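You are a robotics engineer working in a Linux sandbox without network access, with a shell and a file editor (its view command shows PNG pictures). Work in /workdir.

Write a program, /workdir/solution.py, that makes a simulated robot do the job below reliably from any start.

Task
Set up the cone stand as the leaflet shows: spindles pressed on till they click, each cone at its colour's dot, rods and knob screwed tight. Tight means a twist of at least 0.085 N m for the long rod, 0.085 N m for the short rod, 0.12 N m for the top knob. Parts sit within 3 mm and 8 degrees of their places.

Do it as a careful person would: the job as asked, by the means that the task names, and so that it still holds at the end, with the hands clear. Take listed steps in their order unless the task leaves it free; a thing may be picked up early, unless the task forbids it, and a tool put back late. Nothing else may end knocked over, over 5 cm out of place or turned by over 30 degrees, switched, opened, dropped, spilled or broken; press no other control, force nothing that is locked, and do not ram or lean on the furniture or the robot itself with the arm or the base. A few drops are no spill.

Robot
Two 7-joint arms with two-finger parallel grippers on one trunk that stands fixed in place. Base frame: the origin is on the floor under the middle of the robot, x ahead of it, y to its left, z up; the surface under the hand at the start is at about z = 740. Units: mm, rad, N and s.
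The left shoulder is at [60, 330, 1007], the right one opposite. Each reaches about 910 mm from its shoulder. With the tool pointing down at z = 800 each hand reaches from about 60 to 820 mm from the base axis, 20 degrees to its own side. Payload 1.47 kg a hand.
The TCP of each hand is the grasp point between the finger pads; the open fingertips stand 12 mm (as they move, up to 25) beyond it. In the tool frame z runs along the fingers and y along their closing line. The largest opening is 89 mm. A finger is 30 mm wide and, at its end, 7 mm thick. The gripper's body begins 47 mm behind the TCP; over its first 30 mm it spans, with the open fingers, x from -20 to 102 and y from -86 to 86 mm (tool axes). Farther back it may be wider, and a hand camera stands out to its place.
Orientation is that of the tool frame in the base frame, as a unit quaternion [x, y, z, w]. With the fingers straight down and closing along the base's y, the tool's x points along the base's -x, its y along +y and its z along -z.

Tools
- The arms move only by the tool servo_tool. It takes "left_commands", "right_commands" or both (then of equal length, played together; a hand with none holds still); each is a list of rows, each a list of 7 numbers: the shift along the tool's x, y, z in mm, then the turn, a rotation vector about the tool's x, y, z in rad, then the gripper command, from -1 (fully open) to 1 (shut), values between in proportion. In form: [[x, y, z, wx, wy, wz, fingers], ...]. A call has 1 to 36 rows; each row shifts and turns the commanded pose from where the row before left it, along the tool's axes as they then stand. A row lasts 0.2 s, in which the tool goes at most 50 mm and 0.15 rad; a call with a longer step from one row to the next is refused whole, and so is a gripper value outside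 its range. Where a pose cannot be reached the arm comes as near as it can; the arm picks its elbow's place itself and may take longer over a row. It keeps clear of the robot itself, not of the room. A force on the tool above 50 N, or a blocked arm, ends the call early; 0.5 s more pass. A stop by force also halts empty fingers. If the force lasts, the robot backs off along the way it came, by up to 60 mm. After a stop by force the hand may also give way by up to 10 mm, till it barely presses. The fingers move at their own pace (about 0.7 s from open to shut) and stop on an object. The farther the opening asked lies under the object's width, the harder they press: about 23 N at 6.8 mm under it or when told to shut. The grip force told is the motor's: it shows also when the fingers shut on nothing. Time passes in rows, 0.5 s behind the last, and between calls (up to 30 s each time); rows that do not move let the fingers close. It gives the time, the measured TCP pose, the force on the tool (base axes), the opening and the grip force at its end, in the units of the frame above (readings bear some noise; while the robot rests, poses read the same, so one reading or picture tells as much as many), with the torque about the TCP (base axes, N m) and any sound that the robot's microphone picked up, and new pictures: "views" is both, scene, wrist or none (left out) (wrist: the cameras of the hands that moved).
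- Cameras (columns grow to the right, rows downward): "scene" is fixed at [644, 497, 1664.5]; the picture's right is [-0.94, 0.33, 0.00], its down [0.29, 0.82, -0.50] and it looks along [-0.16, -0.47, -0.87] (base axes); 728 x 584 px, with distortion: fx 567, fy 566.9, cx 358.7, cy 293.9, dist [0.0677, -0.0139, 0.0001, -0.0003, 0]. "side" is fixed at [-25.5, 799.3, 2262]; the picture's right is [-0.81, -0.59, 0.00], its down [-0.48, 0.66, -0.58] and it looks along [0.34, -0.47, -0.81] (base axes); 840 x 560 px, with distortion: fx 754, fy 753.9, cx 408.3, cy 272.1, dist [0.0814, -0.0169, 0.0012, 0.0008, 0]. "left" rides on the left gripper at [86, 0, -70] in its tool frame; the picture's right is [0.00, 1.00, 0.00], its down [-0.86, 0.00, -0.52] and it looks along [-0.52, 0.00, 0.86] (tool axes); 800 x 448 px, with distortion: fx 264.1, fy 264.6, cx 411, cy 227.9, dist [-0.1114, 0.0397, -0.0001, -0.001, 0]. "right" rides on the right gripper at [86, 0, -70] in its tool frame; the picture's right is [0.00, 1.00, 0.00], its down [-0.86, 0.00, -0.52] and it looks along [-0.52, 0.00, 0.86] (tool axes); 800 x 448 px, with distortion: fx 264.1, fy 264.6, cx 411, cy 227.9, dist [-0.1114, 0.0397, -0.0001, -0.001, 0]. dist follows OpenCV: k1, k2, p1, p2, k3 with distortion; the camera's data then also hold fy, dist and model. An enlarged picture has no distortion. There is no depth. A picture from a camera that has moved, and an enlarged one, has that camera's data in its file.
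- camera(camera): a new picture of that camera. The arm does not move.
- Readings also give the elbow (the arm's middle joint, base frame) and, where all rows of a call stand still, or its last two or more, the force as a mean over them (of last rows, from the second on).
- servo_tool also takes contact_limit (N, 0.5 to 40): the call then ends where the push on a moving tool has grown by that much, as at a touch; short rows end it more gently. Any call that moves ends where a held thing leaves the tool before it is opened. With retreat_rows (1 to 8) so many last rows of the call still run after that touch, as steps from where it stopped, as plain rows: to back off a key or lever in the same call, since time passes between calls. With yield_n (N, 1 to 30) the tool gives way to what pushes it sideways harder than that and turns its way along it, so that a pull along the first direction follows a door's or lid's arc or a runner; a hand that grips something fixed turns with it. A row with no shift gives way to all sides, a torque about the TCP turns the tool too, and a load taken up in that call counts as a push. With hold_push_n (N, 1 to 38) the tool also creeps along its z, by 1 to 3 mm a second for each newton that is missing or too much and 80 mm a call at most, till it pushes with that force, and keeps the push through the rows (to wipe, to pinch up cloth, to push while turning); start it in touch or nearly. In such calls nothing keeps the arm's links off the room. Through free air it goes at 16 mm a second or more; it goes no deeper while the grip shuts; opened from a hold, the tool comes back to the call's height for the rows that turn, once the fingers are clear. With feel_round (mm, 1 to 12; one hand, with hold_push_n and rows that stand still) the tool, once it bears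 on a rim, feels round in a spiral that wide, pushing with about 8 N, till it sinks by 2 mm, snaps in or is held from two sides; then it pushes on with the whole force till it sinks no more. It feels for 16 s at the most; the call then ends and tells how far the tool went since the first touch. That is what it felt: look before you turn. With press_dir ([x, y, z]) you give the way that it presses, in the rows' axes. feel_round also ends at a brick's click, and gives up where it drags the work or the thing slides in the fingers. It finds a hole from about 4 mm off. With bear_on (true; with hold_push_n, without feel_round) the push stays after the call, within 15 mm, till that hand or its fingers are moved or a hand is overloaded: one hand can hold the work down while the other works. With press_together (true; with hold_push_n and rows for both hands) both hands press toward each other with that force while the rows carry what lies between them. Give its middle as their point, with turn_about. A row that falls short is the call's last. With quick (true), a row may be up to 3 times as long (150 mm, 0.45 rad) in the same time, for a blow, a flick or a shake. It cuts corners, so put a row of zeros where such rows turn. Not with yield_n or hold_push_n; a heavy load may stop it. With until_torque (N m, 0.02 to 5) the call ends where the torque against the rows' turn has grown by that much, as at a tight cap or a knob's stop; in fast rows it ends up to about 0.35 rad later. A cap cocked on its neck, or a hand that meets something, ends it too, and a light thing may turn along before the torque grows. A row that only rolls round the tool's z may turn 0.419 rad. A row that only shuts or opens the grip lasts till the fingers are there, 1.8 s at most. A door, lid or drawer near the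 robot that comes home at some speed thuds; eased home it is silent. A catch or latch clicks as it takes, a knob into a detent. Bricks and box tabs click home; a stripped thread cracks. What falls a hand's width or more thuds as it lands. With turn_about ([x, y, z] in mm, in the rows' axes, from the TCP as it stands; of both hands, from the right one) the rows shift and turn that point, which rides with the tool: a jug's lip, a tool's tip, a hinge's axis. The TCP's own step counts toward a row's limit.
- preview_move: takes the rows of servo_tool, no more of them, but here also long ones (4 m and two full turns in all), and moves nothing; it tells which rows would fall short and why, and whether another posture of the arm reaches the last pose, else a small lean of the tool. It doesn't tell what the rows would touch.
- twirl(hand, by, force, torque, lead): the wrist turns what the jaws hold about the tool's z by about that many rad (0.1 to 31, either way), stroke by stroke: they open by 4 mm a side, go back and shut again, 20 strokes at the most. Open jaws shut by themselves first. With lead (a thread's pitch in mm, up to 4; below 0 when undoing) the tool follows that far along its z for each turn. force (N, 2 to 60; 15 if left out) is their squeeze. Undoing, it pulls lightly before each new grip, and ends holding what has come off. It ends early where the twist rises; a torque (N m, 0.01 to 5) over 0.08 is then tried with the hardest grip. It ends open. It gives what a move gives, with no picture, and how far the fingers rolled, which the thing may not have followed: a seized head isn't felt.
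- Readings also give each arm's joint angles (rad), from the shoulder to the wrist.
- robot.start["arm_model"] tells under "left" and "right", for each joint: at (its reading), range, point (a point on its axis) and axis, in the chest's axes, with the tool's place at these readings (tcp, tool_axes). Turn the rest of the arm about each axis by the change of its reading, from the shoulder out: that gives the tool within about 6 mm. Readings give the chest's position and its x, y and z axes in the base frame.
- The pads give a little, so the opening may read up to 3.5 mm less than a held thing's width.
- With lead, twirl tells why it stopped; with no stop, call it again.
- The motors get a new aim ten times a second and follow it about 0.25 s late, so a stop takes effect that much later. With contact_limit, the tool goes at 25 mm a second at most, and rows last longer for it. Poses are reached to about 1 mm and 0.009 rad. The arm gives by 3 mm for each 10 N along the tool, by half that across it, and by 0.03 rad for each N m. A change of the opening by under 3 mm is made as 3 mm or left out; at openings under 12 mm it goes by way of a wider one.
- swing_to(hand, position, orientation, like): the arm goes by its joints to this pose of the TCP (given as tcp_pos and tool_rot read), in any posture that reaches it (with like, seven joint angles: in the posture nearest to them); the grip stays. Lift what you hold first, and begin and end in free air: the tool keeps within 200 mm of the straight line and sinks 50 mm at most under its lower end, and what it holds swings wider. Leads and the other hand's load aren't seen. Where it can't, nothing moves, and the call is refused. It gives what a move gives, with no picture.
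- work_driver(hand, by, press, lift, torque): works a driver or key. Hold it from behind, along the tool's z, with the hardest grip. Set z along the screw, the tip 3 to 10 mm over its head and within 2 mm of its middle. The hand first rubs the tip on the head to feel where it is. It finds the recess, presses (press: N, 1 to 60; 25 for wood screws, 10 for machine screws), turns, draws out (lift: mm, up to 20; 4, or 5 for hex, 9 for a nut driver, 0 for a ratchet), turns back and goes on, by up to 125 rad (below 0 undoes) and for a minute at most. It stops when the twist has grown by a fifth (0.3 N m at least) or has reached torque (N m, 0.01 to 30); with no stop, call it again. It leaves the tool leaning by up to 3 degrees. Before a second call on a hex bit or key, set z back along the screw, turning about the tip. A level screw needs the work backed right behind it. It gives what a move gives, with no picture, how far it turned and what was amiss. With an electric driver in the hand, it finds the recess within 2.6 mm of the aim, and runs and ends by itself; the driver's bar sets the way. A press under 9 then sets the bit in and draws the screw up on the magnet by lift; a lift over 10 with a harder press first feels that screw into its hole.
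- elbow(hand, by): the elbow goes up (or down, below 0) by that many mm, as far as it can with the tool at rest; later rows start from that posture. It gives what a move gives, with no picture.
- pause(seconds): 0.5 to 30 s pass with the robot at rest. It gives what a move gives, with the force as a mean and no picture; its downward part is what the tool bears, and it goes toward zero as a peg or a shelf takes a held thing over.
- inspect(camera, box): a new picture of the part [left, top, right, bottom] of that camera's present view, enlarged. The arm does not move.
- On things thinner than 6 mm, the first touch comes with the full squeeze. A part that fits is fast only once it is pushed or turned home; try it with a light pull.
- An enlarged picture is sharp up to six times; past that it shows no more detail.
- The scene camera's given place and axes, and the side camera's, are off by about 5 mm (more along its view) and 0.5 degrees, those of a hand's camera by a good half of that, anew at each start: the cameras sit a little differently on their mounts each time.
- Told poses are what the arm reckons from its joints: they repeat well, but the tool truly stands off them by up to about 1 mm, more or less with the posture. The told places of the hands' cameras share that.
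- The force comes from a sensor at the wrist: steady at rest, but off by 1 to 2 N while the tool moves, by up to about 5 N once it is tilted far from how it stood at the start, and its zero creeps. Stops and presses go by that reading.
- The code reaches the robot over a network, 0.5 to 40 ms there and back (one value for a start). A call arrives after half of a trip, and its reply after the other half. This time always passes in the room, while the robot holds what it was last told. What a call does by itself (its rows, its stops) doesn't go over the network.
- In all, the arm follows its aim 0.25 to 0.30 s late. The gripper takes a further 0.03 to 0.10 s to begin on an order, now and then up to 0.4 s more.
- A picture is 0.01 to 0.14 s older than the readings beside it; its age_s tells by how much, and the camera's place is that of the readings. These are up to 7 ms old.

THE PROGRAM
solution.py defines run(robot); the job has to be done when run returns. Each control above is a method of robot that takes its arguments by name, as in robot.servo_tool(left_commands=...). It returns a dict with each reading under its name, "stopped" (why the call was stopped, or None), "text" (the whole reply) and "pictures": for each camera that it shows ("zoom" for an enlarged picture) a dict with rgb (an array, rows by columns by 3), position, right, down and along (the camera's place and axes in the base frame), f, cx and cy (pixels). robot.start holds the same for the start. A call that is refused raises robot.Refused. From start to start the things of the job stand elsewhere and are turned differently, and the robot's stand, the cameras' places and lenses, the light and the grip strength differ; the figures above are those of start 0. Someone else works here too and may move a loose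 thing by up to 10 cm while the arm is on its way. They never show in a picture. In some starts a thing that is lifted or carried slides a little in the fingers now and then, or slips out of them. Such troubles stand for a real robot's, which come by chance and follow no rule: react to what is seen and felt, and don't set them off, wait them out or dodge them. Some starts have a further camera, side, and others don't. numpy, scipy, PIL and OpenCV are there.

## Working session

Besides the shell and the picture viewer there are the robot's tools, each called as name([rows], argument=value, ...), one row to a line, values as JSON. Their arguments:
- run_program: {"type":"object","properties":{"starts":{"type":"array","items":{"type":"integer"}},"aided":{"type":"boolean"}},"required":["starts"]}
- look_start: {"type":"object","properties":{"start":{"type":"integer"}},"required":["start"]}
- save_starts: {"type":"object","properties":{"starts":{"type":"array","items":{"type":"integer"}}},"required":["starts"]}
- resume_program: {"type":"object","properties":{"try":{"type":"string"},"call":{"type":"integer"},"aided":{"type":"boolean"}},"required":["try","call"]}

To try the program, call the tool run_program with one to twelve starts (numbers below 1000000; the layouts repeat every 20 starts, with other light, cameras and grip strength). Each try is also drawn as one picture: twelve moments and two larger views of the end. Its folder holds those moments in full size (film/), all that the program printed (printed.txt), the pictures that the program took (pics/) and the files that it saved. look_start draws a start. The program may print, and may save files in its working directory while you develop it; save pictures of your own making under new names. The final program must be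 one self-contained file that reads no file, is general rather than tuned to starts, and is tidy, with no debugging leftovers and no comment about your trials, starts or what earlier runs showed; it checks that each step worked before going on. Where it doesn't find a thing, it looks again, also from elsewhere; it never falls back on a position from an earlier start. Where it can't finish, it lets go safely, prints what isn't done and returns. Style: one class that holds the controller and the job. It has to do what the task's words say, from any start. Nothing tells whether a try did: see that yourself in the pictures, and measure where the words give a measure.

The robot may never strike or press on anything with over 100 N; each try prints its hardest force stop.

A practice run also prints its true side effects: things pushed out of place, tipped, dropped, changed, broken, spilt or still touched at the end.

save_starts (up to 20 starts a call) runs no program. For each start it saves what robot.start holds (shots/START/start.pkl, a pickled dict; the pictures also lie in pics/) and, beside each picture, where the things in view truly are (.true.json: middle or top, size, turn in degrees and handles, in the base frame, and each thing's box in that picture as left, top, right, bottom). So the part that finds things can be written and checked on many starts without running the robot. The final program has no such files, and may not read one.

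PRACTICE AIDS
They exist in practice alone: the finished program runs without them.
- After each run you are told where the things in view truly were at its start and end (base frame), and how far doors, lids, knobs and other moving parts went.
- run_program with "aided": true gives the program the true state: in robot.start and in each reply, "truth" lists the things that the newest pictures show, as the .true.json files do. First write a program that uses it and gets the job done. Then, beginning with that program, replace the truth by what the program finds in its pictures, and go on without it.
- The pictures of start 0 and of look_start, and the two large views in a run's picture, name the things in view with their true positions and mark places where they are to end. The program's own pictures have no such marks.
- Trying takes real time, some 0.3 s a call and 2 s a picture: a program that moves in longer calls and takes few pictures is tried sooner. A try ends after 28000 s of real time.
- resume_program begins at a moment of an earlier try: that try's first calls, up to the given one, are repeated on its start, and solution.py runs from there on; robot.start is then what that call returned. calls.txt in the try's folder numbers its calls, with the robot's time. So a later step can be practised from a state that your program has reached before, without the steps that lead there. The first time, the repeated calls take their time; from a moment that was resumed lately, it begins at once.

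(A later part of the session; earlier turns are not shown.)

```bash
cd /workdir && cat src/a_wfind.py
```

```text
# ---------------------------------------------------------------- finding things

def sees(view, thing):
    return bool(in_sight(view, project(view, point_on(thing, np.array([0, SHAPES[thing.kind].length])))).all())


def shade(view, rgb):
    """Colours as shares of the plate's white."""
    return rgb / view.white


def top_view(views, centre, step):
    """The median colour, over some views, of a level grid of points; NaN where none shows it."""
    x, y = np.meshgrid(np.arange(-420, 421, step), np.arange(-760, 761, step), indexing="ij")
    points = centre + np.dstack([x, y, 0 * x])
    layers = []
    for view in views:
        pixels = project(view, points)
        layers.append(np.where(in_sight(view, pixels)[..., None], shade(view, sample(view.rgb, pixels)), np.inf))
    layers = np.sort(np.array(layers, np.float32), axis=0)
    count = np.isfinite(layers[..., :1]).sum(axis=0)
    return points, np.where(count > 0, np.take_along_axis(layers, (np.maximum(count - 1, 0) // 2)[None], 0)[0], np.nan)


def regions(mask, points, smallest):
    """The outlines of a mask's larger patches, as points."""
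    mask = cv2.morphologyEx(mask.astype(np.uint8), cv2.MORPH_OPEN, np.ones((5, 5)))
    outlines = [points[c[:, 0, 1], c[:, 0, 0], :2].astype(np.float32)
                for c in cv2.findContours(mask, cv2.RETR_EXTERNAL, cv2.CHAIN_APPROX_SIMPLE)[0]]
    return [outline for outline in outlines if cv2.contourArea(outline) > smallest]


def within(box, points, margin=0.0):
    local = (points - box.foot) @ turn(UP * box.yaw)
    return (abs(local[..., :2]) < box.half + margin).all(axis=-1)


def find_trays_and_leaflet(views, plate):
    """The grey trays as rectangles, and the outlines of other large pale things, such as the leaflet."""
    points, colours = top_view(views, plate.foot - UP * (PLATE_THICK - TRAY_FLOOR), 2.0)
    blueness = colours[..., 2] / (colours[..., 0] + 1e-3)
    neutral = (blueness > 0.84) & (blueness < 1.4) & ~within(moved(plate, half=PLATE_HALF), points, 4)
    trays = []
    for outline in regions(neutral & (colours[..., 1] < 0.9), points, 25000):
        centre, _, yaw = cv2.minAreaRect(outline)
        guesses = [part("tray", [*centre, points[0, 0, 2]], yaw=(yaw + quarter + off) * DEG, half=np.array(half))
                   for half in TRAY_HALVES for quarter in (0, 90) for off in (-3, -1.5, 0, 1.5, 3)]
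        near = sorted(views, key=lambda view: -in_sight(view, project(view, rim_of(guesses[0], 0, 9)[0])).sum())[:4]
        tray = best_fit(near, guesses, grid(48, 3), 2.5)
        tray = best_fit(near, [moved(tray, yaw=tray.yaw + off * DEG) for off in np.arange(-1.5, 1.6, 0.25)], grid(5, 0.7), 0.8)
        if tray.score > 0.45 and not any(within(other, tray.foot) for other in trays):
            trays.append(tray)
            neutral &= ~within(tray, points, 8)
    pale = neutral & (colours[..., 1] > 0.3) & (points[..., 0] > plate.foot[0] - 50)
    return trays, [cv2.convexHull(outline)[:, 0] for outline in regions(pale, points, 8000)]


def resting_poses(kind, rarity):
    """The ways that a part can rest, each with its middle over the origin.

    Rarity 0 is as it was laid out, 1 as it falls on a level top, 2 as it falls onto other things.
    """
    lying, length = LYING_SLOPES.get(kind, ()), SHAPES[kind].length
    if rarity == 0:
        ways = [(90, 0)] + [(slope, 0) for slope in lying if kind == "spindle"]
    elif rarity == 1:
        ways = [(slope, 0) for slope in lying if kind != "spindle"] + [(-90, 0)] * (kind in ("holder", "knob"))
    else:
        ways = [(slope + more, lift) for slope in lying[:1] for more, lift in ((-16, 0), (16, 0), (0, 9))]
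        ways += [(90, 9), (78, 0), (62, 0)] * (length < 40) + [(-90, 9), (-70, 0)] * (kind in ("holder", "knob"))
    poses = []
    for slope, lift in ways:
        for yaw in np.arange(0, 360, 360 if abs(slope) == 90 else 45 if abs(slope) > 60 else 10 if length > 40 else 20) * DEG:
            axis = heading(yaw) * np.cos(slope * DEG) + UP * np.sin(slope * DEG)
            pose = part(kind, -axis * length / 2, axis, play=6.0 * (rarity == 2))
            poses.append(moved(pose, foot=pose.foot + UP * (lift - surface(pose)[:, 2].min())))
    return poses


def skin(thing, eye):
    """Points on the side of a part that faces an eye."""
    if thing.kind == "pad":
        return thing.foot + thing.axis * 9 + circle(18, 16)[0] @ frame_about(thing.axis).T
    heights = np.linspace(0.15, 0.75, 12) * SHAPES[thing.kind].length
    toward = eye - thing.foot
    toward = unit(toward - (toward @ thing.axis) * thing.axis + 1e-6)
    return np.vstack([point_on(thing, heights) + np.outer(radius_at(thing.kind, heights), turn(thing.axis * a) @ toward)
                      for a in (-0.5, 0, 0.5)])


def looks_right(view, thing):
    """Whether the colour inside a part's contour suits its kind."""
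    rgb = colour_at(view, skin(thing, view.eye))
    if rgb is None:
        return False
    colour = shade(view, rgb)
    tint = np.ptp(colour) / (colour.max() + 0.1)
    if thing.kind == "cone":
        return tint > 0.25
    low, high = LIGHTNESS.get(thing.kind, (0, 2))
    return tint < 0.33 and low < colour.mean() < high


def rating(views, thing, tolerance=0.7):
    """How well a part fits the views that show it: by its edges, marked down where its colour is wrong."""
    scores = [match(view, thing, np.zeros((1, 3)), tolerance + np.linalg.norm(thing.foot - view.eye) / view.f / 2, 200)[0]
              * (1 if looks_right(view, thing) else 0.6) for view in views if sees(view, thing)]
    scores = np.sort(scores)[len(scores) // 4:]
    return float(np.mean(scores)) * (1 if len(scores) > 1 or len(views) == 1 else 0.7) if len(scores) else 0.0


def busy(view, points):
    """How much edge there is near some points' places in a picture; 1 out of sight."""
    if "busy" not in view.edges:
        view.edges["busy"] = cv2.blur(edge_maps(view, 2).max(axis=0), (21, 21))
    pixels = project(view, points)
    return np.where(in_sight(view, pixels, 8), sample(view.edges["busy"], pixels[None])[0] / 255, 1.0)


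def candidates(views, poses, cells, most):
    """The best places for a part in some poses, among cells of floor points."""
    fits = []
    for points in cells:
        centre = points.mean(axis=0)
        near = [view for view in views if sees(view, moved(poses[0], foot=poses[0].foot + centre))]
        near = sorted(near, key=lambda view: np.linalg.norm(view.eye - centre))[:3]
        if len(near) < min(2, len(views)):
            continue
        if poses[0].kind == "spindle":
            points = points[np.min([busy(view, points + middle(poses[0])) for view in near], axis=0) > 0.15]
        for pose in poses if len(points) else ():
            guess = moved(pose, foot=pose.foot + centre)
            scores = np.mean([match(view, guess, points - centre, 2.2, 48) for view in near], axis=0)
            for _ in range(2):
                best = scores.argmax()
                fits.append(moved(pose, foot=pose.foot + points[best], score=scores[best]))
                scores = scores * (np.linalg.norm(points - points[best], axis=1) > 15)
    chosen = []
    for fit in sorted(fits, key=lambda fit: -fit.score):
        if len(chosen) < most and all(np.linalg.norm(middle(fit) - middle(other)) > 10 or fit.axis @ other.axis < 0.5
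                                      for other in chosen):
            chosen.append(fit)
    return chosen


def tilted(thing, tilts):
    """A part tilted about its middle by each of some turns."""
    centre = middle(thing)
    return [carried(moved(thing, foot=thing.foot - centre), centre, turn(tilt)) for tilt in tilts]


def stacked(shifts, heights):
    return np.vstack([shifts + UP * height for height in heights])


def settle(views, thing, play, hinge=None):
    """A part's pose fitted closely to some views, with its rating.

    `play` is how unsure its height is; `hinge`, if given, is the only axis that it can have tilted about.
    """
    near = [view for view in views if sees(view, thing)]
    if not near:
        return moved(thing, score=0.0)
    if play > 3:
        tilts = grid(24, 6) @ frame_about(thing.axis).T if hinge is None else np.outer(np.arange(-60, 61, 5), hinge)
        shifts = stacked(grid(play, play / 5), np.linspace(-play, play, 9))
        thing, play = best_fit(near, tilted(thing, tilts * DEG), shifts, 1.4), 2.0
    if play == 0:
        thing = refine(near, best_fit(near, [thing], grid(4, 0.7), 0.8), slack=(3, 3, 0.2), lean=0.001)
    else:
        tilts = grid(8, 4) @ frame_about(thing.axis).T if hinge is None else np.outer(np.arange(-12, 13, 1.5), hinge)
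        thing = best_fit(near, tilted(thing, tilts * DEG), stacked(grid(4, 1), (-play, 0, play)), 0.9)
        thing = refine(near, thing, slack=(3, 3, play), lean=0.1 if hinge is None else 0.004)
    score = rating(views, thing)
    if thing.kind == "cone":
        colours = [shade(view, rgb) for view in near for rgb in [colour_at(view, skin(thing, view.eye))] if rgb is not None]
        thing = moved(thing, colour=colour_name(200 * np.median(colours, axis=0)) if colours else None)
    if thing.kind == "ring":
        spokes = [moved(thing, spoke=frame_about(thing.axis) @ heading(a * DEG)) for a in np.arange(0, 120, 0.75)]
        thing = max(spokes, key=lambda ring: sum(match(view, ring, np.zeros((1, 3)), 0.6, 400)[0] for view in near[:3]))
    return moved(thing, score=score)


def has_slid(view, hold):
    """Whether a held part's foot shows well away from where it was in the fingers."""
    thing, sideways = moved(carried(hold, view.position, view.axes), shown=(-1, 19)), view.axes[:, 1]
    across = unit(np.cross(sideways, thing.foot - view.eye))
    shifts = grid(12, 0.25, across, sideways)
    shifts = shifts[abs(shifts @ sideways) < 1.1]
    scores = match(view, thing, shifts, 0.45, 150)
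    return scores.max() < 0.4 or abs(shifts[scores.argmax()] @ across) > (4 if hold.kind == "cone" else 2.5)


def overlap(a, b):
    heights = np.linspace(0.1, 0.9, 7) * SHAPES[a.kind].length
    return bool((distance_to(b, point_on(a, heights)) < 0.7 * radius_at(a.kind, heights)).any())


def floor_at(world, points):
    """The height of the table, a tray's floor or the plate under some points."""
    table = world.plate.foot[2] - PLATE_THICK
    heights = np.where(within(moved(world.plate, half=PLATE_HALF), points), table + PLATE_THICK, table)
    for tray in world.trays:
        heights = np.where(within(tray, points, RIM_WIDTH / 2), table + TRAY_FLOOR, heights)
    return heights


def height_play(world, thing):
    """How unsure a resting part's height is: not at all where it stands on one floor, more where it bridges two."""
    if np.ptp(floor_at(world, surface(thing))) > 0:
        return max(thing.play, 3.0)
    return max(thing.play, 0.0 if abs(thing.axis[2]) > 0.995 else 0.7)


def wires_of(ring):
    spokes = [np.outer(np.arange(11, 68, 2.0), turn(ring.axis * a) @ ring.spoke) for a in np.arange(3) * 2 * np.pi / 3]
    return point_on(ring, RING_WIRE) + np.vstack([circle(RING_RADIUS, 200)[0] @ frame_about(ring.axis).T] + spokes)


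def surface(thing):
    """Points all over a part's outside."""
    length = SHAPES[thing.kind].length
    heights = np.linspace(0.01, length - 0.01, int(length / 6) + 2)[:, None, None]
    points = (circle(1, 20)[0] * radius_at(thing.kind, heights) + UP * heights).reshape(-1, 3)
    points = thing.foot + points @ frame_about(thing.axis).T
    return np.vstack([points, wires_of(thing)[::3] + RING_WIRE * UP]) if thing.kind == "ring" else points


def without_lines(view, points):
    """A view that has no edges along some lines of points, such as rims and wires."""
    keep = np.ones(view.rgb.shape[:2], np.uint8)
    for pixel, distance in zip(np.clip(project(view, points), -99, 9999), np.linalg.norm(points - view.eye, axis=1)):
        cv2.circle(keep, tuple(map(int, pixel.round())), int(3.5 * view.f / distance + 1), 0, -1)
    edge_maps(view, 1)
    return moved(view, edges={None: [edges * keep for edges in view.edges[None]]})


def floor_cells(world, centre, half):
    """The floor round some point as cells of closely spaced points, without what the leaflet covers."""
    cells = []
    for shift in grid(half, 75):
        points = centre + shift + grid(36, 3)
        points[:, 2] = floor_at(world, points)
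        spot = tuple(map(float, points.mean(axis=0)[:2]))
        if abs(shift[0]) < 380 and all(cv2.pointPolygonTest(wall, spot, True) < 25 for wall in world.walls):
            cells.append(points)
    return cells


def find_parts(views, world, known, wanted, lost):
    """Up to the wanted number of loose parts of each kind, some of which may be known.

    Rarer poses are tried where some are missing or doubtful, the rarest only for a kind that may have been lost.
    """
    found, cells = [], floor_cells(world, world.plate.foot, 600)
    wanted = {kind: count - sum(thing.kind == kind for thing in known) for kind, count in wanted.items()}
    for rarity in range(3):
        for kind, count in wanted.items():
            fits = [thing for thing in found if thing.kind == kind]
            poses = resting_poses(kind, rarity) if rarity < 2 or kind == lost else []
            if not poses or sum(fit.score > SURE[kind] for fit in fits) >= count:
                continue
            found = [thing for thing in found if thing.kind != kind]
            lines = [rim_of(tray, RIM_WIDTH / 2, 110)[0] for tray in world.trays]
            lines += [wires_of(thing) for thing in found if thing.kind == "ring"]
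            plain = [without_lines(view, np.vstack(lines)) for view in views] if kind == "spindle" and lines else views
            fits += [settle(plain, guess, height_play(world, guess)) for guess in candidates(plain, poses, cells, 3 * count + 6)]
            for fit in sorted(fits, key=lambda fit: -fit.score):
                rivals = [thing for thing in found + known + parts_on(world.plate) if overlap(fit, thing) or overlap(thing, fit)]
                rivals += [thing for thing in world.mistaken if thing.kind == kind and overlap(fit, thing)]
                walled = any(cv2.pointPolygonTest(wall, tuple(map(float, middle(fit)[:2])), False) > 0 for wall in world.walls)
                beaten = [thing for thing in rivals if any(thing is other for other in found) and fit.score > thing.score + 0.1]
                if (fit.score > SURE[kind] - 0.15 and len(rivals) == len(beaten) and not walled
                        and sum(thing.kind == kind for thing in found) < count):
                    found = [thing for thing in found if not any(thing is other for other in beaten)] + [fit]
    return found + known
```

```bash
cd /workdir && cat src/b_arm.py src/c_base.py
```

```text
# ---------------------------------------------------------------- the arms

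SIDES = {"left": 1, "right": -1}
OTHER = {"left": "right", "right": "left"}
FULL_OPENING = 88.7
CAMERA_PLACE = np.array([86.5, 0, -69.7])
CAMERA_AXES = np.array([[0, 1, 0], [-0.8549, 0, -0.5188], [-0.5188, 0, 0.8549]])
SIGHT = np.array([-np.sin(16 * DEG), 0, np.cos(16 * DEG)])
UPPER_ARM, FOREARM, WRIST_LENGTH, WRIST_OFFSET = 297.7, 351.1, 247.0, 76.0
UPPER_ARM_CRANK, FOREARM_CRANK = 10.2 * DEG, 12.7 * DEG


def shoulder(hand):
    return np.array([60.0, 330.0 * SIDES[hand], 1007.0])


def tool_down(yaw, lean=0.0):
    """Fingers down, the camera looking toward `yaw`; a lean swings the fingers that way too."""
    return turn(UP * yaw) @ turn([0, -lean, 0]) @ np.diag([-1.0, 1, -1])


def tip_length(opening):
    """How far the fingertips stand beyond the TCP."""
    return np.sqrt(55.0 ** 2 - (opening / 2 - 8.15) ** 2) - 29.7


def neutral_frame(hand, position, z):
    """The tool's axes with the last joint about in the middle of its range."""
    out = unit((position - 150 * z - shoulder(hand)) * [1, 1, 0]) + 0.4 * UP
    x = unit(out - (out @ z) * z)
    return np.c_[x, np.cross(z, x), z]


def roll_of(hand, position, axes):
    """About how far the last joint is from its middle; the arm's own side has more room."""
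    x = neutral_frame(hand, position, axes[:, 2]).T @ axes[:, 0]
    bias = SIDES[hand] * 15 * DEG
    return wrapped(np.arctan2(x[1], x[0]) - bias) + bias


def spare_reach(hand, position, axes):
    z = axes[:, 2]
    span = position - WRIST_LENGTH * z - shoulder(hand)
    return UPPER_ARM + FOREARM - np.hypot(span @ z, np.linalg.norm(span - (span @ z) * z) - WRIST_OFFSET)


def posture(hand, position, axes):
    """The joint angles that reach a pose with the elbow up."""
    side, z = SIDES[hand], axes[:, 2]
    frame = neutral_frame(hand, position, z)
    crank = frame[:, 0]
    for _ in range(3):
        wrist = position - WRIST_LENGTH * z - WRIST_OFFSET * crank - shoulder(hand)
        span, out = np.linalg.norm(wrist), unit(wrist * [1, 1, 0])
        at_shoulder, at_wrist = (np.arccos(min(1, max(-1, (a ** 2 + span ** 2 - b ** 2) / (2 * a * span))))
                                 for a, b in ((UPPER_ARM, FOREARM), (FOREARM, UPPER_ARM)))
        upper, lower = np.arcsin(wrist[2] / span) + np.array([at_shoulder + UPPER_ARM_CRANK, -at_wrist - FOREARM_CRANK])
        forearm = np.cos(lower) * out + np.sin(lower) * UP
        crank = unit(forearm - (forearm @ z) * z)
    twist = np.arctan2(z[1] * out[0] - z[0] * out[1], z @ (np.sin(lower) * out - np.cos(lower) * UP))
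    roll = roll_of(hand, position, axes) - np.arctan2(crank @ frame[:, 1], crank @ frame[:, 0])
    return np.array([-side * np.arctan2(out[1], out[0]), np.pi / 2 - upper, 0, upper - lower,
                     -side * twist, np.arccos(forearm @ z), -side * roll])


def wrist_locks(joints):
    """Whether a posture is at or past the straight wrist, where the arm has to flip."""
    return joints[5] < 0.22 or abs(joints[4]) > 2.2


def gripper_boxes(opening):
    """The gripper as boxes (low corner, high corner) in the tool frame."""
    tip, half = tip_length(opening), opening / 2
    boxes = [((-20, -38, -80), (20, 38, -47)), ((-38, -42, -250), (38, 42, -80)), ((-62, -26, -135), (-30, 26, -80))]
    for width, inner, outer, low, high in ((15, 0, 7, 0, 16), (15, 0, 13, 16, 36), (13, 3, 22, 36, 48), (13, 0, 36, 48, 72)):
        boxes += [((-width, half + inner, tip - high), (width, half + outer, tip - low)),
                  ((-width, -half - outer, tip - high), (width, -half - inner, tip - low))]
    return np.array(boxes + [((30, -8, -135), (72, 8, -78)), ((70, -16, -100), (106, 16, -53))], float)


def box_corners(boxes):
    picks = np.array(np.meshgrid([0, 1], [0, 1], [0, 1])).reshape(3, -1).T
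    return boxes[:, picks, np.arange(3)]


def hand_surface(position, axes, opening):
    """Points all over a gripper."""
    shares = np.array(list(product(np.linspace(0, 1, 4), np.linspace(0, 1, 4), np.linspace(0, 1, 7))))
    points = [low + shares * (high - low) for low, high in gripper_boxes(opening)]
    return position + np.vstack(points) @ axes.T


def clearance(position, axes, opening, hold, cloud):
    """How near (up to 30 mm) the gripper, and any part in it, comes to the points of a cloud."""
    boxes = gripper_boxes(opening)
    if hold is None:
        cloud = cloud[cloud[:, 2] > position[2] + (box_corners(boxes) @ axes[2]).min() - 1]
    local = (cloud - position) @ axes
    local = local[(abs(local - [20, 0, -45]) < [150, 125, 240]).all(axis=1)]
    gaps = np.maximum(np.maximum(boxes[:, 0] - local[:, None], local[:, None] - boxes[:, 1]), 0)
    room = np.sqrt((gaps ** 2).sum(axis=2).min(initial=900))
    if hold is not None:
        room = min(room, distance_to(hold, local).min(initial=30))
        if hold.kind == "ring":
            height = (local - hold.foot) @ hold.axis
            outward = np.linalg.norm(local - point_on(hold, height), axis=1) - RING_RADIUS - RING_WIRE
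            room = min(room, np.hypot(np.maximum(outward, 0), height).min(initial=30))
    return float(room)


def strain(hand, position, axes):
    """How awkward a pose is for an arm; infinite where it won't do."""
    spare, roll = spare_reach(hand, position, axes), abs(roll_of(hand, position, axes))
    inward = np.linalg.norm((position - WRIST_LENGTH * axes[:, 2] - shoulder(hand))[:2])
    if spare < 4 or roll > 2.65 or inward < 150 or SIDES[hand] * position[1] < -240:
        return np.inf
    joints = posture(hand, position, axes)
    if wrist_locks(joints) or abs(joints[6]) > 2.8:
        return np.inf
    return max(0, 30 - spare) / 10 + 0.15 * roll ** 2 + max(0, 280 - inward) / 40 + 6 * max(0, 0.55 - joints[5])


def squeeze(room):
    """The cost of passing an obstacle that closely."""
    return max(0, 14 - room) / 4 + 20 * (room < 2.5)


def stop_pose(hand, stop):
    """A stop on a route is a position, the fingers' direction and the wrist's roll."""
    position, z, roll = stop
    return position, neutral_frame(hand, position, z) @ turn(UP * roll)


def stops_along(route, step):
    """Stops at most `step` apart along a route's straight legs; a radian counts as 110 mm."""
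    stops = []
    for (a, a_z, a_roll), (b, b_z, b_roll) in zip(route, route[1:]):
        tilt = turn_vector(swing(a_z, b_z))
        count = int(np.ceil(max(np.linalg.norm(b - a), 110 * (abs(b_roll - a_roll) + np.linalg.norm(tilt))) / step - 0.005))
        stops += [(a + w * (b - a), turn(w * tilt) @ a_z, a_roll + w * (b_roll - a_roll)) for w in np.arange(1, count + 1) / max(count, 1)]
    return stops


def raised(hand, stop, height):
    """A stop lifted to some height, and drawn in toward the shoulder as far as the arm's reach demands."""
    position = np.r_[stop[0][:2], max(height, stop[0][2])]
    inward = unit((shoulder(hand) - position) * [1, 1, 0])
    for _ in range(40):
        if position[2] == stop[0][2] or spare_reach(hand, *stop_pose(hand, (position, *stop[1:]))) > 6:
            break
        position = position + 8 * inward
    return (position, *stop[1:])


def routes(hand, start, goal, lowest, detours):
    """Ways from stop to stop that cross at some height or above it, the shortest first."""
    found = [[start, goal]] if np.linalg.norm((goal[0] - start[0])[:2]) < 60 or min(start[0][2], goal[0][2]) >= lowest else []
    halfway = (unit(start[1] + goal[1]), (start[2] + goal[2]) / 2)
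    for height in max(lowest, min(start[0][2], goal[0][2])) + np.array([0, 30, 60, 100, 140, 190, 250]):
        for detour in [[]] + [[raised(hand, (np.r_[spot[:2], 0], *halfway), height)] for spot in detours]:
            found.append([start, raised(hand, start, height), *detour, raised(hand, goal, height), goal])
    return sorted(found, key=lambda route: sum(np.linalg.norm(b[0] - a[0]) for a, b in zip(route, route[1:])))


def vantage(hand, target, eye, yaw):
    """The tool's pose that puts its camera at an eye point, or as near as it can, looking at a target."""
    outward = (eye - shoulder(hand)) * [1, 1, 0]
    eye = eye + unit(outward) * max(0, 400 - np.linalg.norm(outward))
    for _ in range(40):
        axes = swing(tool_down(yaw) @ SIGHT, unit(target - eye)) @ tool_down(yaw)
        position = eye - axes @ CAMERA_PLACE
        if spare_reach(hand, position, axes) > 20:
            break
        eye = eye - 15 * unit(outward)
    return position, axes


# ---------------------------------------------------------------- grasps

# tips: how far above its foot the fingertips hold a part from its top end; width: the part's width there;
# room: the opening that clears it; cover: how much of its foot end the fingers may hide to pass it to the other hand.
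GRIPS = {
    "spindle": Record(tips=32, width=8, room=24, cover=19),
    "pad": Record(tips=1.5, width=50, room=66, cover=0),
    "holder": Record(tips=16, width=29.5, room=46, cover=12),
    "long rod": Record(tips=70, width=18, room=36, cover=55),
    "short rod": Record(tips=38, width=18, room=36, cover=33),
    "cone": Record(tips=60, width=38.5, room=58, cover=42),
    "ring": Record(tips=6, width=22, room=40, cover=0),
    "knob": Record(tips=2.5, width=28, room=46, cover=6),
}
FINGER_HALF = 15.0
SPINS = np.arange(0, 360, 10) * DEG
STANDING = np.cos(37 * DEG)


def grasp(tip, axes, width, room, covered):
    """A grasp, given by where the middle of the fingertips' edge comes to be once they shut."""
    return Record(position=tip - axes[:, 2] * tip_length(width), axes=axes, width=width, room=room, covered=covered)


def top_grasp(thing, spin, lean, tips=0.0):
    """From the part's top end, as it is fitted; the fingers may lean in their own plane for reach."""
    grip = GRIPS[thing.kind]
    axes = frame_about(thing.axis) @ tool_down(spin, lean)
    aside = 7.0 if lean and grip.tips < 8 else 0.0
    height = max(tips, grip.tips, 1.5 + (FINGER_HALF - aside) * abs(np.sin(lean)))
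    return grasp(point_on(thing, height) + axes[:, 0] * aside, axes, grip.width, grip.room, 0)


def foot_grasp(thing, spin, lean):
    """From the foot end of a part that stands upside down."""
    cover = GRIPS[thing.kind].cover
    width = 2 * radius_at(thing.kind, 1.0)
    return grasp(point_on(thing, cover), frame_about(-thing.axis) @ tool_down(spin, lean), width, width + 18, cover)


def side_grasp(thing, floor, way, pitch, rock, cover, lift):
    """Across a lying part, the fingers hiding it up to `cover` from its foot; None where they can't get below its axis."""
    along = way * unit(thing.axis * [1, 1, 0])
    axes = np.c_[along, np.cross(along, UP), -UP] @ turn([rock, 0, 0]) @ turn([0, pitch, 0])
    width = 2 * radius_at(thing.kind, np.linspace(max(cover - 2 * FINGER_HALF, 1), cover, 30)).max()
    centre = point_on(thing, cover - FINGER_HALF)
    centre[2] = max(min(centre[2], point_on(thing, np.clip(cover - FINGER_HALF, 0, SHAPES[thing.kind].length))[2]), floor + width / 2)
    slant = FINGER_HALF * abs(np.sin(pitch)) + (width / 2 + 10) * abs(np.sin(rock))
    depth = min(centre[2] - floor - 1.5 - slant, 12) - lift
    return grasp(centre - axes[:, 2] * depth / axes[2, 2], axes, width, width + 14, cover) if depth > 2 else None


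def can_pass(kind, covered):
    """Whether a grasp leaves enough of a part's top end free for the other hand."""
    return covered <= max(GRIPS[kind].cover, GRIPS[kind].tips - 3)


def grasp_styles(thing, floor, lean):
    """The ways to take a loose part, each as a cost and a function that gives the grasp from the part's pose."""
    if thing.axis[2] > STANDING:
        return [(0, partial(top_grasp, spin=spin, lean=lean)) for spin in SPINS]
    if thing.axis[2] < -STANDING:
        return [(-6 * tilt, partial(foot_grasp, spin=spin, lean=tilt)) for spin in SPINS for tilt in (0, -15 * DEG)]
    grip, length = GRIPS[thing.kind], SHAPES[thing.kind].length
    covers = {grip.cover - 10, grip.cover - 6, grip.cover, max(grip.cover, grip.tips - 4), length / 2 + FINGER_HALF, length + 10}
    return [(6 * abs(pitch) + 10 * abs(rock) + lift / 2 + (abs(cover - grip.cover) / 6 if can_pass(thing.kind, cover) else 10),
             partial(side_grasp, floor=floor, way=way, pitch=pitch, rock=rock, cover=cover, lift=lift))
            for way, pitch, rock, cover, lift in product((1, -1), (0, -0.25, 0.25), (0, -0.14, 0.14), covers, (0, 2.5, 4.5, 8))
            if cover > 4]


def hover_over(thing, grip):
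    """The place above a grasp from which the fingertips clear the part and the camera sees it well."""
    return grip.position + UP * (surface(thing)[:, 2].max() + 62 - grip.position[2])


def hold_of(thing, position, axes):
    """A part as the fingers hold it: in the tool's frame, and centred between them."""
    hold = carried(thing, -axes.T @ position, axes.T)
    return moved(hold, foot=hold.foot * [1, 0, 1], axis=unit(hold.axis * [1, 0, 1]), cover=(), shown=WHOLE)


def upright_pose(hold, foot, spin):
    """The tool's pose that stands a held part with its foot at some place."""
    axes = turn(UP * spin) @ swing(tool_down(0) @ hold.axis, UP) @ tool_down(0)
    return foot - axes @ hold.foot, axes


def sighting_pose(position, axes, height):
    """Above a pose and a little behind it, so that the camera sees past a held part."""
    return position + UP * (height + 22) - 28 * unit(axes[:, 0] * [1, 1, 0]), axes


# ---------------------------------------------------------------- the steps

# seat: the height of a part's foot over the plate; mate: what it goes onto, and that thing's seat;
# twist (N m): how tight it is screwed.
FITS = {
    "spindle": Record(seat=0, mate="stud", mate_seat=0, twist=0),
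    "pad": Record(seat=0, mate="spindle", mate_seat=0, twist=0),
    "holder": Record(seat=12, mate="spindle", mate_seat=0, twist=0),
    "long rod": Record(seat=0, mate="centre stud", mate_seat=0, twist=0.12),
    "short rod": Record(seat=95, mate="long rod", mate_seat=0, twist=0.12),
    "cone": Record(seat=9, mate="holder", mate_seat=12, twist=0),
    "ring": Record(seat=157.8, mate="short rod", mate_seat=95, twist=0),
    "knob": Record(seat=175.8, mate="short rod", mate_seat=95, twist=0.15),
}
AT_CORNERS = ("spindle", "pad", "holder", "cone")
RING_DRAG = 7 * DEG  # tightening the knob turns the rods, and the ring on them, back by about this much


def entry_of(kind):
    """How far above its seat a part first meets what it goes onto."""
    fit = FITS[kind]
    return (SHAPES["spindle"].length if kind == "cone" else fit.mate_seat + SHAPES[fit.mate].length) - fit.seat


class Mishap(Exception):
    """A step went wrong in a way that a fresh look may put right."""


class ConeStand:
    """The controller and the job."""

    def __init__(self, robot):
        self.robot = robot
        self.now = dict(robot.start)
        self.lens = {hand: robot.start["pictures"][hand] for hand in SIDES}
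        self.fix = {hand: np.zeros(6) for hand in SIDES}
        self.white = {hand: np.full(3, 220.0) for hand in SIDES}
        self.jaws = {hand: -1.0 for hand in SIDES}
        self.aim = {hand: self.pose(hand) for hand in SIDES}
        self.holds = {hand: None for hand in SIDES}
        self.world = Record(plate=part("plate", [560, 0, 740 + PLATE_THICK], yaw=0.0),
                            trays=[], walls=[], pegs=[], loose=[], mistaken=[], blocked=[])
        self.steps = None
        self.clicked = False

    # ------------------------------------------------------------ moving

    def call(self, tool, **arguments):
        reply = getattr(self.robot, tool)(**arguments)
        self.now.update(reply)
        self.clicked |= any(line.startswith("heard") and "snap" in line for line in reply["text"].splitlines())
        return reply

    def pose(self, hand):
        return np.array(self.now[hand + "_tcp_pos"], float), Rotation.from_quat(self.now[hand + "_tool_rot"]).as_matrix()

    def opening(self, hand):
        return self.now[hand + "_opening"]

    def roll(self, hand):
        return -SIDES[hand] * self.now[hand + "_joint angles"][6]

    def in_hand(self, hand):
        return carried(self.holds[hand], *self.pose(hand))

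    def check_holds(self):
        for hand, hold in self.holds.items():
            if hold and self.opening(hand) < max(FULL_OPENING * (1 - self.jaws[hand]) / 2 + 1, 0.4 * hold.width):
                self.holds[hand] = None
                raise Mishap(f"the {hold.kind} slipped out of the fingers")

    def still(self, hand, count):
        return [[0.0] * 6 + [self.jaws[hand]] for _ in range(count)]

    def servo(self, hand, rows, **options):
        for first in range(0, len(rows), 36):
            batch = rows[first:first + 36]
            reply = self.call("servo_tool", views="none", **{hand + "_commands": batch}, **options)
            self.follow_aim(hand, batch, bool(reply["stopped"]) or "hold_push_n" in options)
            self.check_holds()
            if reply["stopped"]:
                break
        return reply

    def follow_aim(self, hand, rows, broken_off):
        """Keeps track of the commanded pose, which the tool only follows to within its joints' play."""
        position, axes = self.aim[hand]
        path = [(position, axes)]
        for row in rows:
            position, axes = position + axes @ row[:3], axes @ turn(row[3:6])
            path.append((position, axes))
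        told, told_axes = self.pose(hand)
        if broken_off:
            position, axes = min(path, key=lambda p: np.linalg.norm(p[0] - told) + 200 * np.linalg.norm(p[1] - told_axes))
            way = path[-1][0] - path[0][0]
            way = unit(way) if np.linalg.norm(way) > 0.1 else axes[:, 2]
            position = position + way * (way @ (told - position))
        off, off_turn = told - position, turn_vector(told_axes @ axes.T)
        share = 0.3 if np.linalg.norm(path[-1][0] - path[0][0]) > 25 else 0.0
        self.aim[hand] = (position + off * (1 if np.linalg.norm(off) > 3 else share),
                          turn(off_turn * (1 if np.linalg.norm(off_turn) > 0.02 else share / 3)) @ axes)

    def move(self, hand, position, axes=None, step=30.0, **options):
        """A short, straight move."""
        start, start_axes = self.aim[hand]
        shift = start_axes.T @ (position - start)
        rotation = np.zeros(3) if axes is None else turn_vector(start_axes.T @ axes)
        count = int(max(np.linalg.norm(shift) / step, np.linalg.norm(rotation) / 0.14)) + 1
        rows = [[*map(float, np.r_[shift @ turn(rotation * i / count), rotation] / count), self.jaws[hand]] for i in range(count)]
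        return self.servo(hand, rows, **options)

    def shift(self, hand, by, **options):
        return self.move(hand, self.aim[hand][0] + by, **options)

    def move_exactly(self, hand, position, axes):
        self.move(hand, position, axes)
        for _ in range(2):
            told, told_axes = self.pose(hand)
            if np.linalg.norm(position - told) > 0.25 or np.linalg.norm(axes - told_axes) > 0.006:
                self.shift(hand, position - told, axes=axes @ told_axes.T @ self.aim[hand][1])

    def swing_arm(self, hand, stop):
        """A move by the joints that keeps the elbow up."""
        position, axes = stop_pose(hand, stop)
        like, roll = posture(hand, position, axes), -SIDES[hand] * stop[2]
        like[4:] = (0, 0, roll) if wrist_locks(like) else (like[4], like[5], np.clip(roll + wrapped(like[6] - roll), -3, 3))
        try:
            self.call("swing_to", hand=hand, position=position.tolist(), like=like.tolist(),
                      orientation=Rotation.from_matrix(axes).as_quat().tolist())
            self.aim[hand] = self.pose(hand)
            self.check_holds()
        except self.robot.Refused:
            self.move(hand, position, axes)

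    def obstacles(self, hand, but=None):
        """Points on all that a hand might run into, the other hand included."""
        world, plate = self.world, self.world.plate
        clouds = [surface(thing) for thing in world.loose + world.pegs + parts_on(plate) if thing is not but]
        clouds += [rim_of(tray, margin, 80)[0] for tray in world.trays for margin in (0, RIM_WIDTH)]
        clouds += [on_plate(plate, grid(PLATE_HALF, 9)), on_plate(plate, np.vstack([CORNERS * STUD_OFFSET + 8 * UP, 10 * UP]))]
        for wall in world.walls:
            line = np.vstack([np.linspace(a, b, int(np.linalg.norm(b - a) / 12) + 2) for a, b in zip(wall, np.roll(wall, 1, 0))])
            clouds += [np.c_[line, np.full(len(line), plate.foot[2] + height)] for height in np.arange(0, 300, 15)]
        other = OTHER[hand]
        return np.vstack(clouds + [hand_surface(*self.pose(other), self.opening(other))])

    def travel(self, hand, position, axes):
        """Goes to a pose by the shortest way that keeps clear of everything."""
        here, here_axes = self.pose(hand)
        cloud, hold, opening = self.obstacles(hand), self.holds[hand], self.opening(hand)
        start = (here, here_axes[:, 2], self.roll(hand) + wrapped(roll_of(hand, here, here_axes) - self.roll(hand)))
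        goal = (position, axes[:, 2], roll_of(hand, position, axes))
        ends = [(stop[0], clearance(*stop_pose(hand, stop), opening, hold, cloud) - 1) for stop in (start, goal)]

        def margin(stop):
            pose = stop_pose(hand, stop)
            needed = min(16, *(room + 0.15 * np.linalg.norm(stop[0] - end) for end, room in ends))
            return min(clearance(*pose, opening, hold, cloud) - needed, spare_reach(hand, *pose) + 3)

        line = np.linspace(here, position, 12)[:, :2]
        tops = [surface(thing)[:, 2].max() for thing in self.world.loose
                if np.linalg.norm(line - thing.foot[:2], axis=1).min() < 190]
        hanging = max(30, hold.foot[2] if hold else 0)
        centre = self.world.plate.foot
        detours = [centre + 150 * heading(a * DEG) for a in (90, 135, 180, 225, 270)] + [(here + position) / 2 - [130, 0, 0]]
        best = (-np.inf, None)
        for route in routes(hand, start, goal, max(tops + [centre[2]]) + 16 + hanging, detours):
            worst = np.inf
            for stop in stops_along(route, 14):
                worst = min(worst, margin(stop))
                if worst <= best[0]:
                    break
            best = max(best, (worst, route), key=lambda option: option[0])
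            if worst >= 0:
                break
        for stop in stops_along(best[1], 150):
            self.swing_arm(hand, stop)
        self.call("pause", seconds=0.5)
        self.aim[hand] = self.pose(hand)
        if np.linalg.norm(self.pose(hand)[0] - position) > 10:
            raise Mishap("the arm didn't get where it was sent")

    def park(self, hand):
        place = np.array([400.0, 370.0 * SIDES[hand], 1060.0])
        if np.linalg.norm(self.pose(hand)[0] - place) > 10:
            self.travel(hand, place, tool_down(np.pi))

    def set_jaws(self, hand, opening):
        self.jaws[hand] = float(np.clip(1 - 2 * opening / FULL_OPENING, -1, 1))
        self.servo(hand, self.still(hand, 1))

    def let_go(self, hand, opening):
        self.holds[hand] = None
        self.set_jaws(hand, opening)

    # ------------------------------------------------------------ looking

    def look(self, hand, points, margin=12):
        """An enlarged picture of some points, from where the hand now is."""
        position, axes = self.pose(hand)
        lens = self.lens[hand]
        size = np.array(lens["rgb"].shape[1::-1])
        q = ((np.reshape(points, (-1, 3)) - position) @ axes - CAMERA_PLACE) @ CAMERA_AXES.T
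        flat = np.clip(q[:, :2] / np.maximum(q[:, 2:], 1), -1.5, 1.5)
        square = (flat ** 2).sum(axis=1, keepdims=True)
        pixels = flat * (1 + lens["dist"][0] * square + lens["dist"][1] * square ** 2) * lens["f"] + [lens["cx"], lens["cy"]]
        half = size / 2 * np.clip(((np.ptp(pixels, axis=0) + 2 * margin) / size).max(), 1 / 5.5, 1)
        centre = np.clip((pixels.min(axis=0) + pixels.max(axis=0)) / 2, half, size - half)
        box = [float(v) for v in np.r_[centre - half, centre + half]]
        return self.view_of(hand, self.call("inspect", camera=hand, box=box)["pictures"]["zoom"], self.opening(hand), self.fix[hand])

    def view_of(self, hand, picture, opening, fix):
        """A hand camera's picture, with the tool's pose and the pixels that its own gripper covers."""
        view = make_view(picture, fix)
        view.white = self.white[hand]
        view.axes = Rotation.from_matrix(np.c_[picture["right"], picture["down"], picture["along"]] @ CAMERA_AXES).as_matrix()
        view.position = picture["position"] - view.axes @ CAMERA_PLACE
        view.blind = np.zeros(view.rgb.shape[:2], np.uint8)
        for corners in box_corners(gripper_boxes(opening)[np.r_[0, 3:11]]):
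            pixels = np.clip(project(view, view.position + corners @ view.axes.T), -3e4, 3e4)
            cv2.fillConvexPoly(view.blind, cv2.convexHull(pixels.astype(np.int32)), 1)
        return view
```

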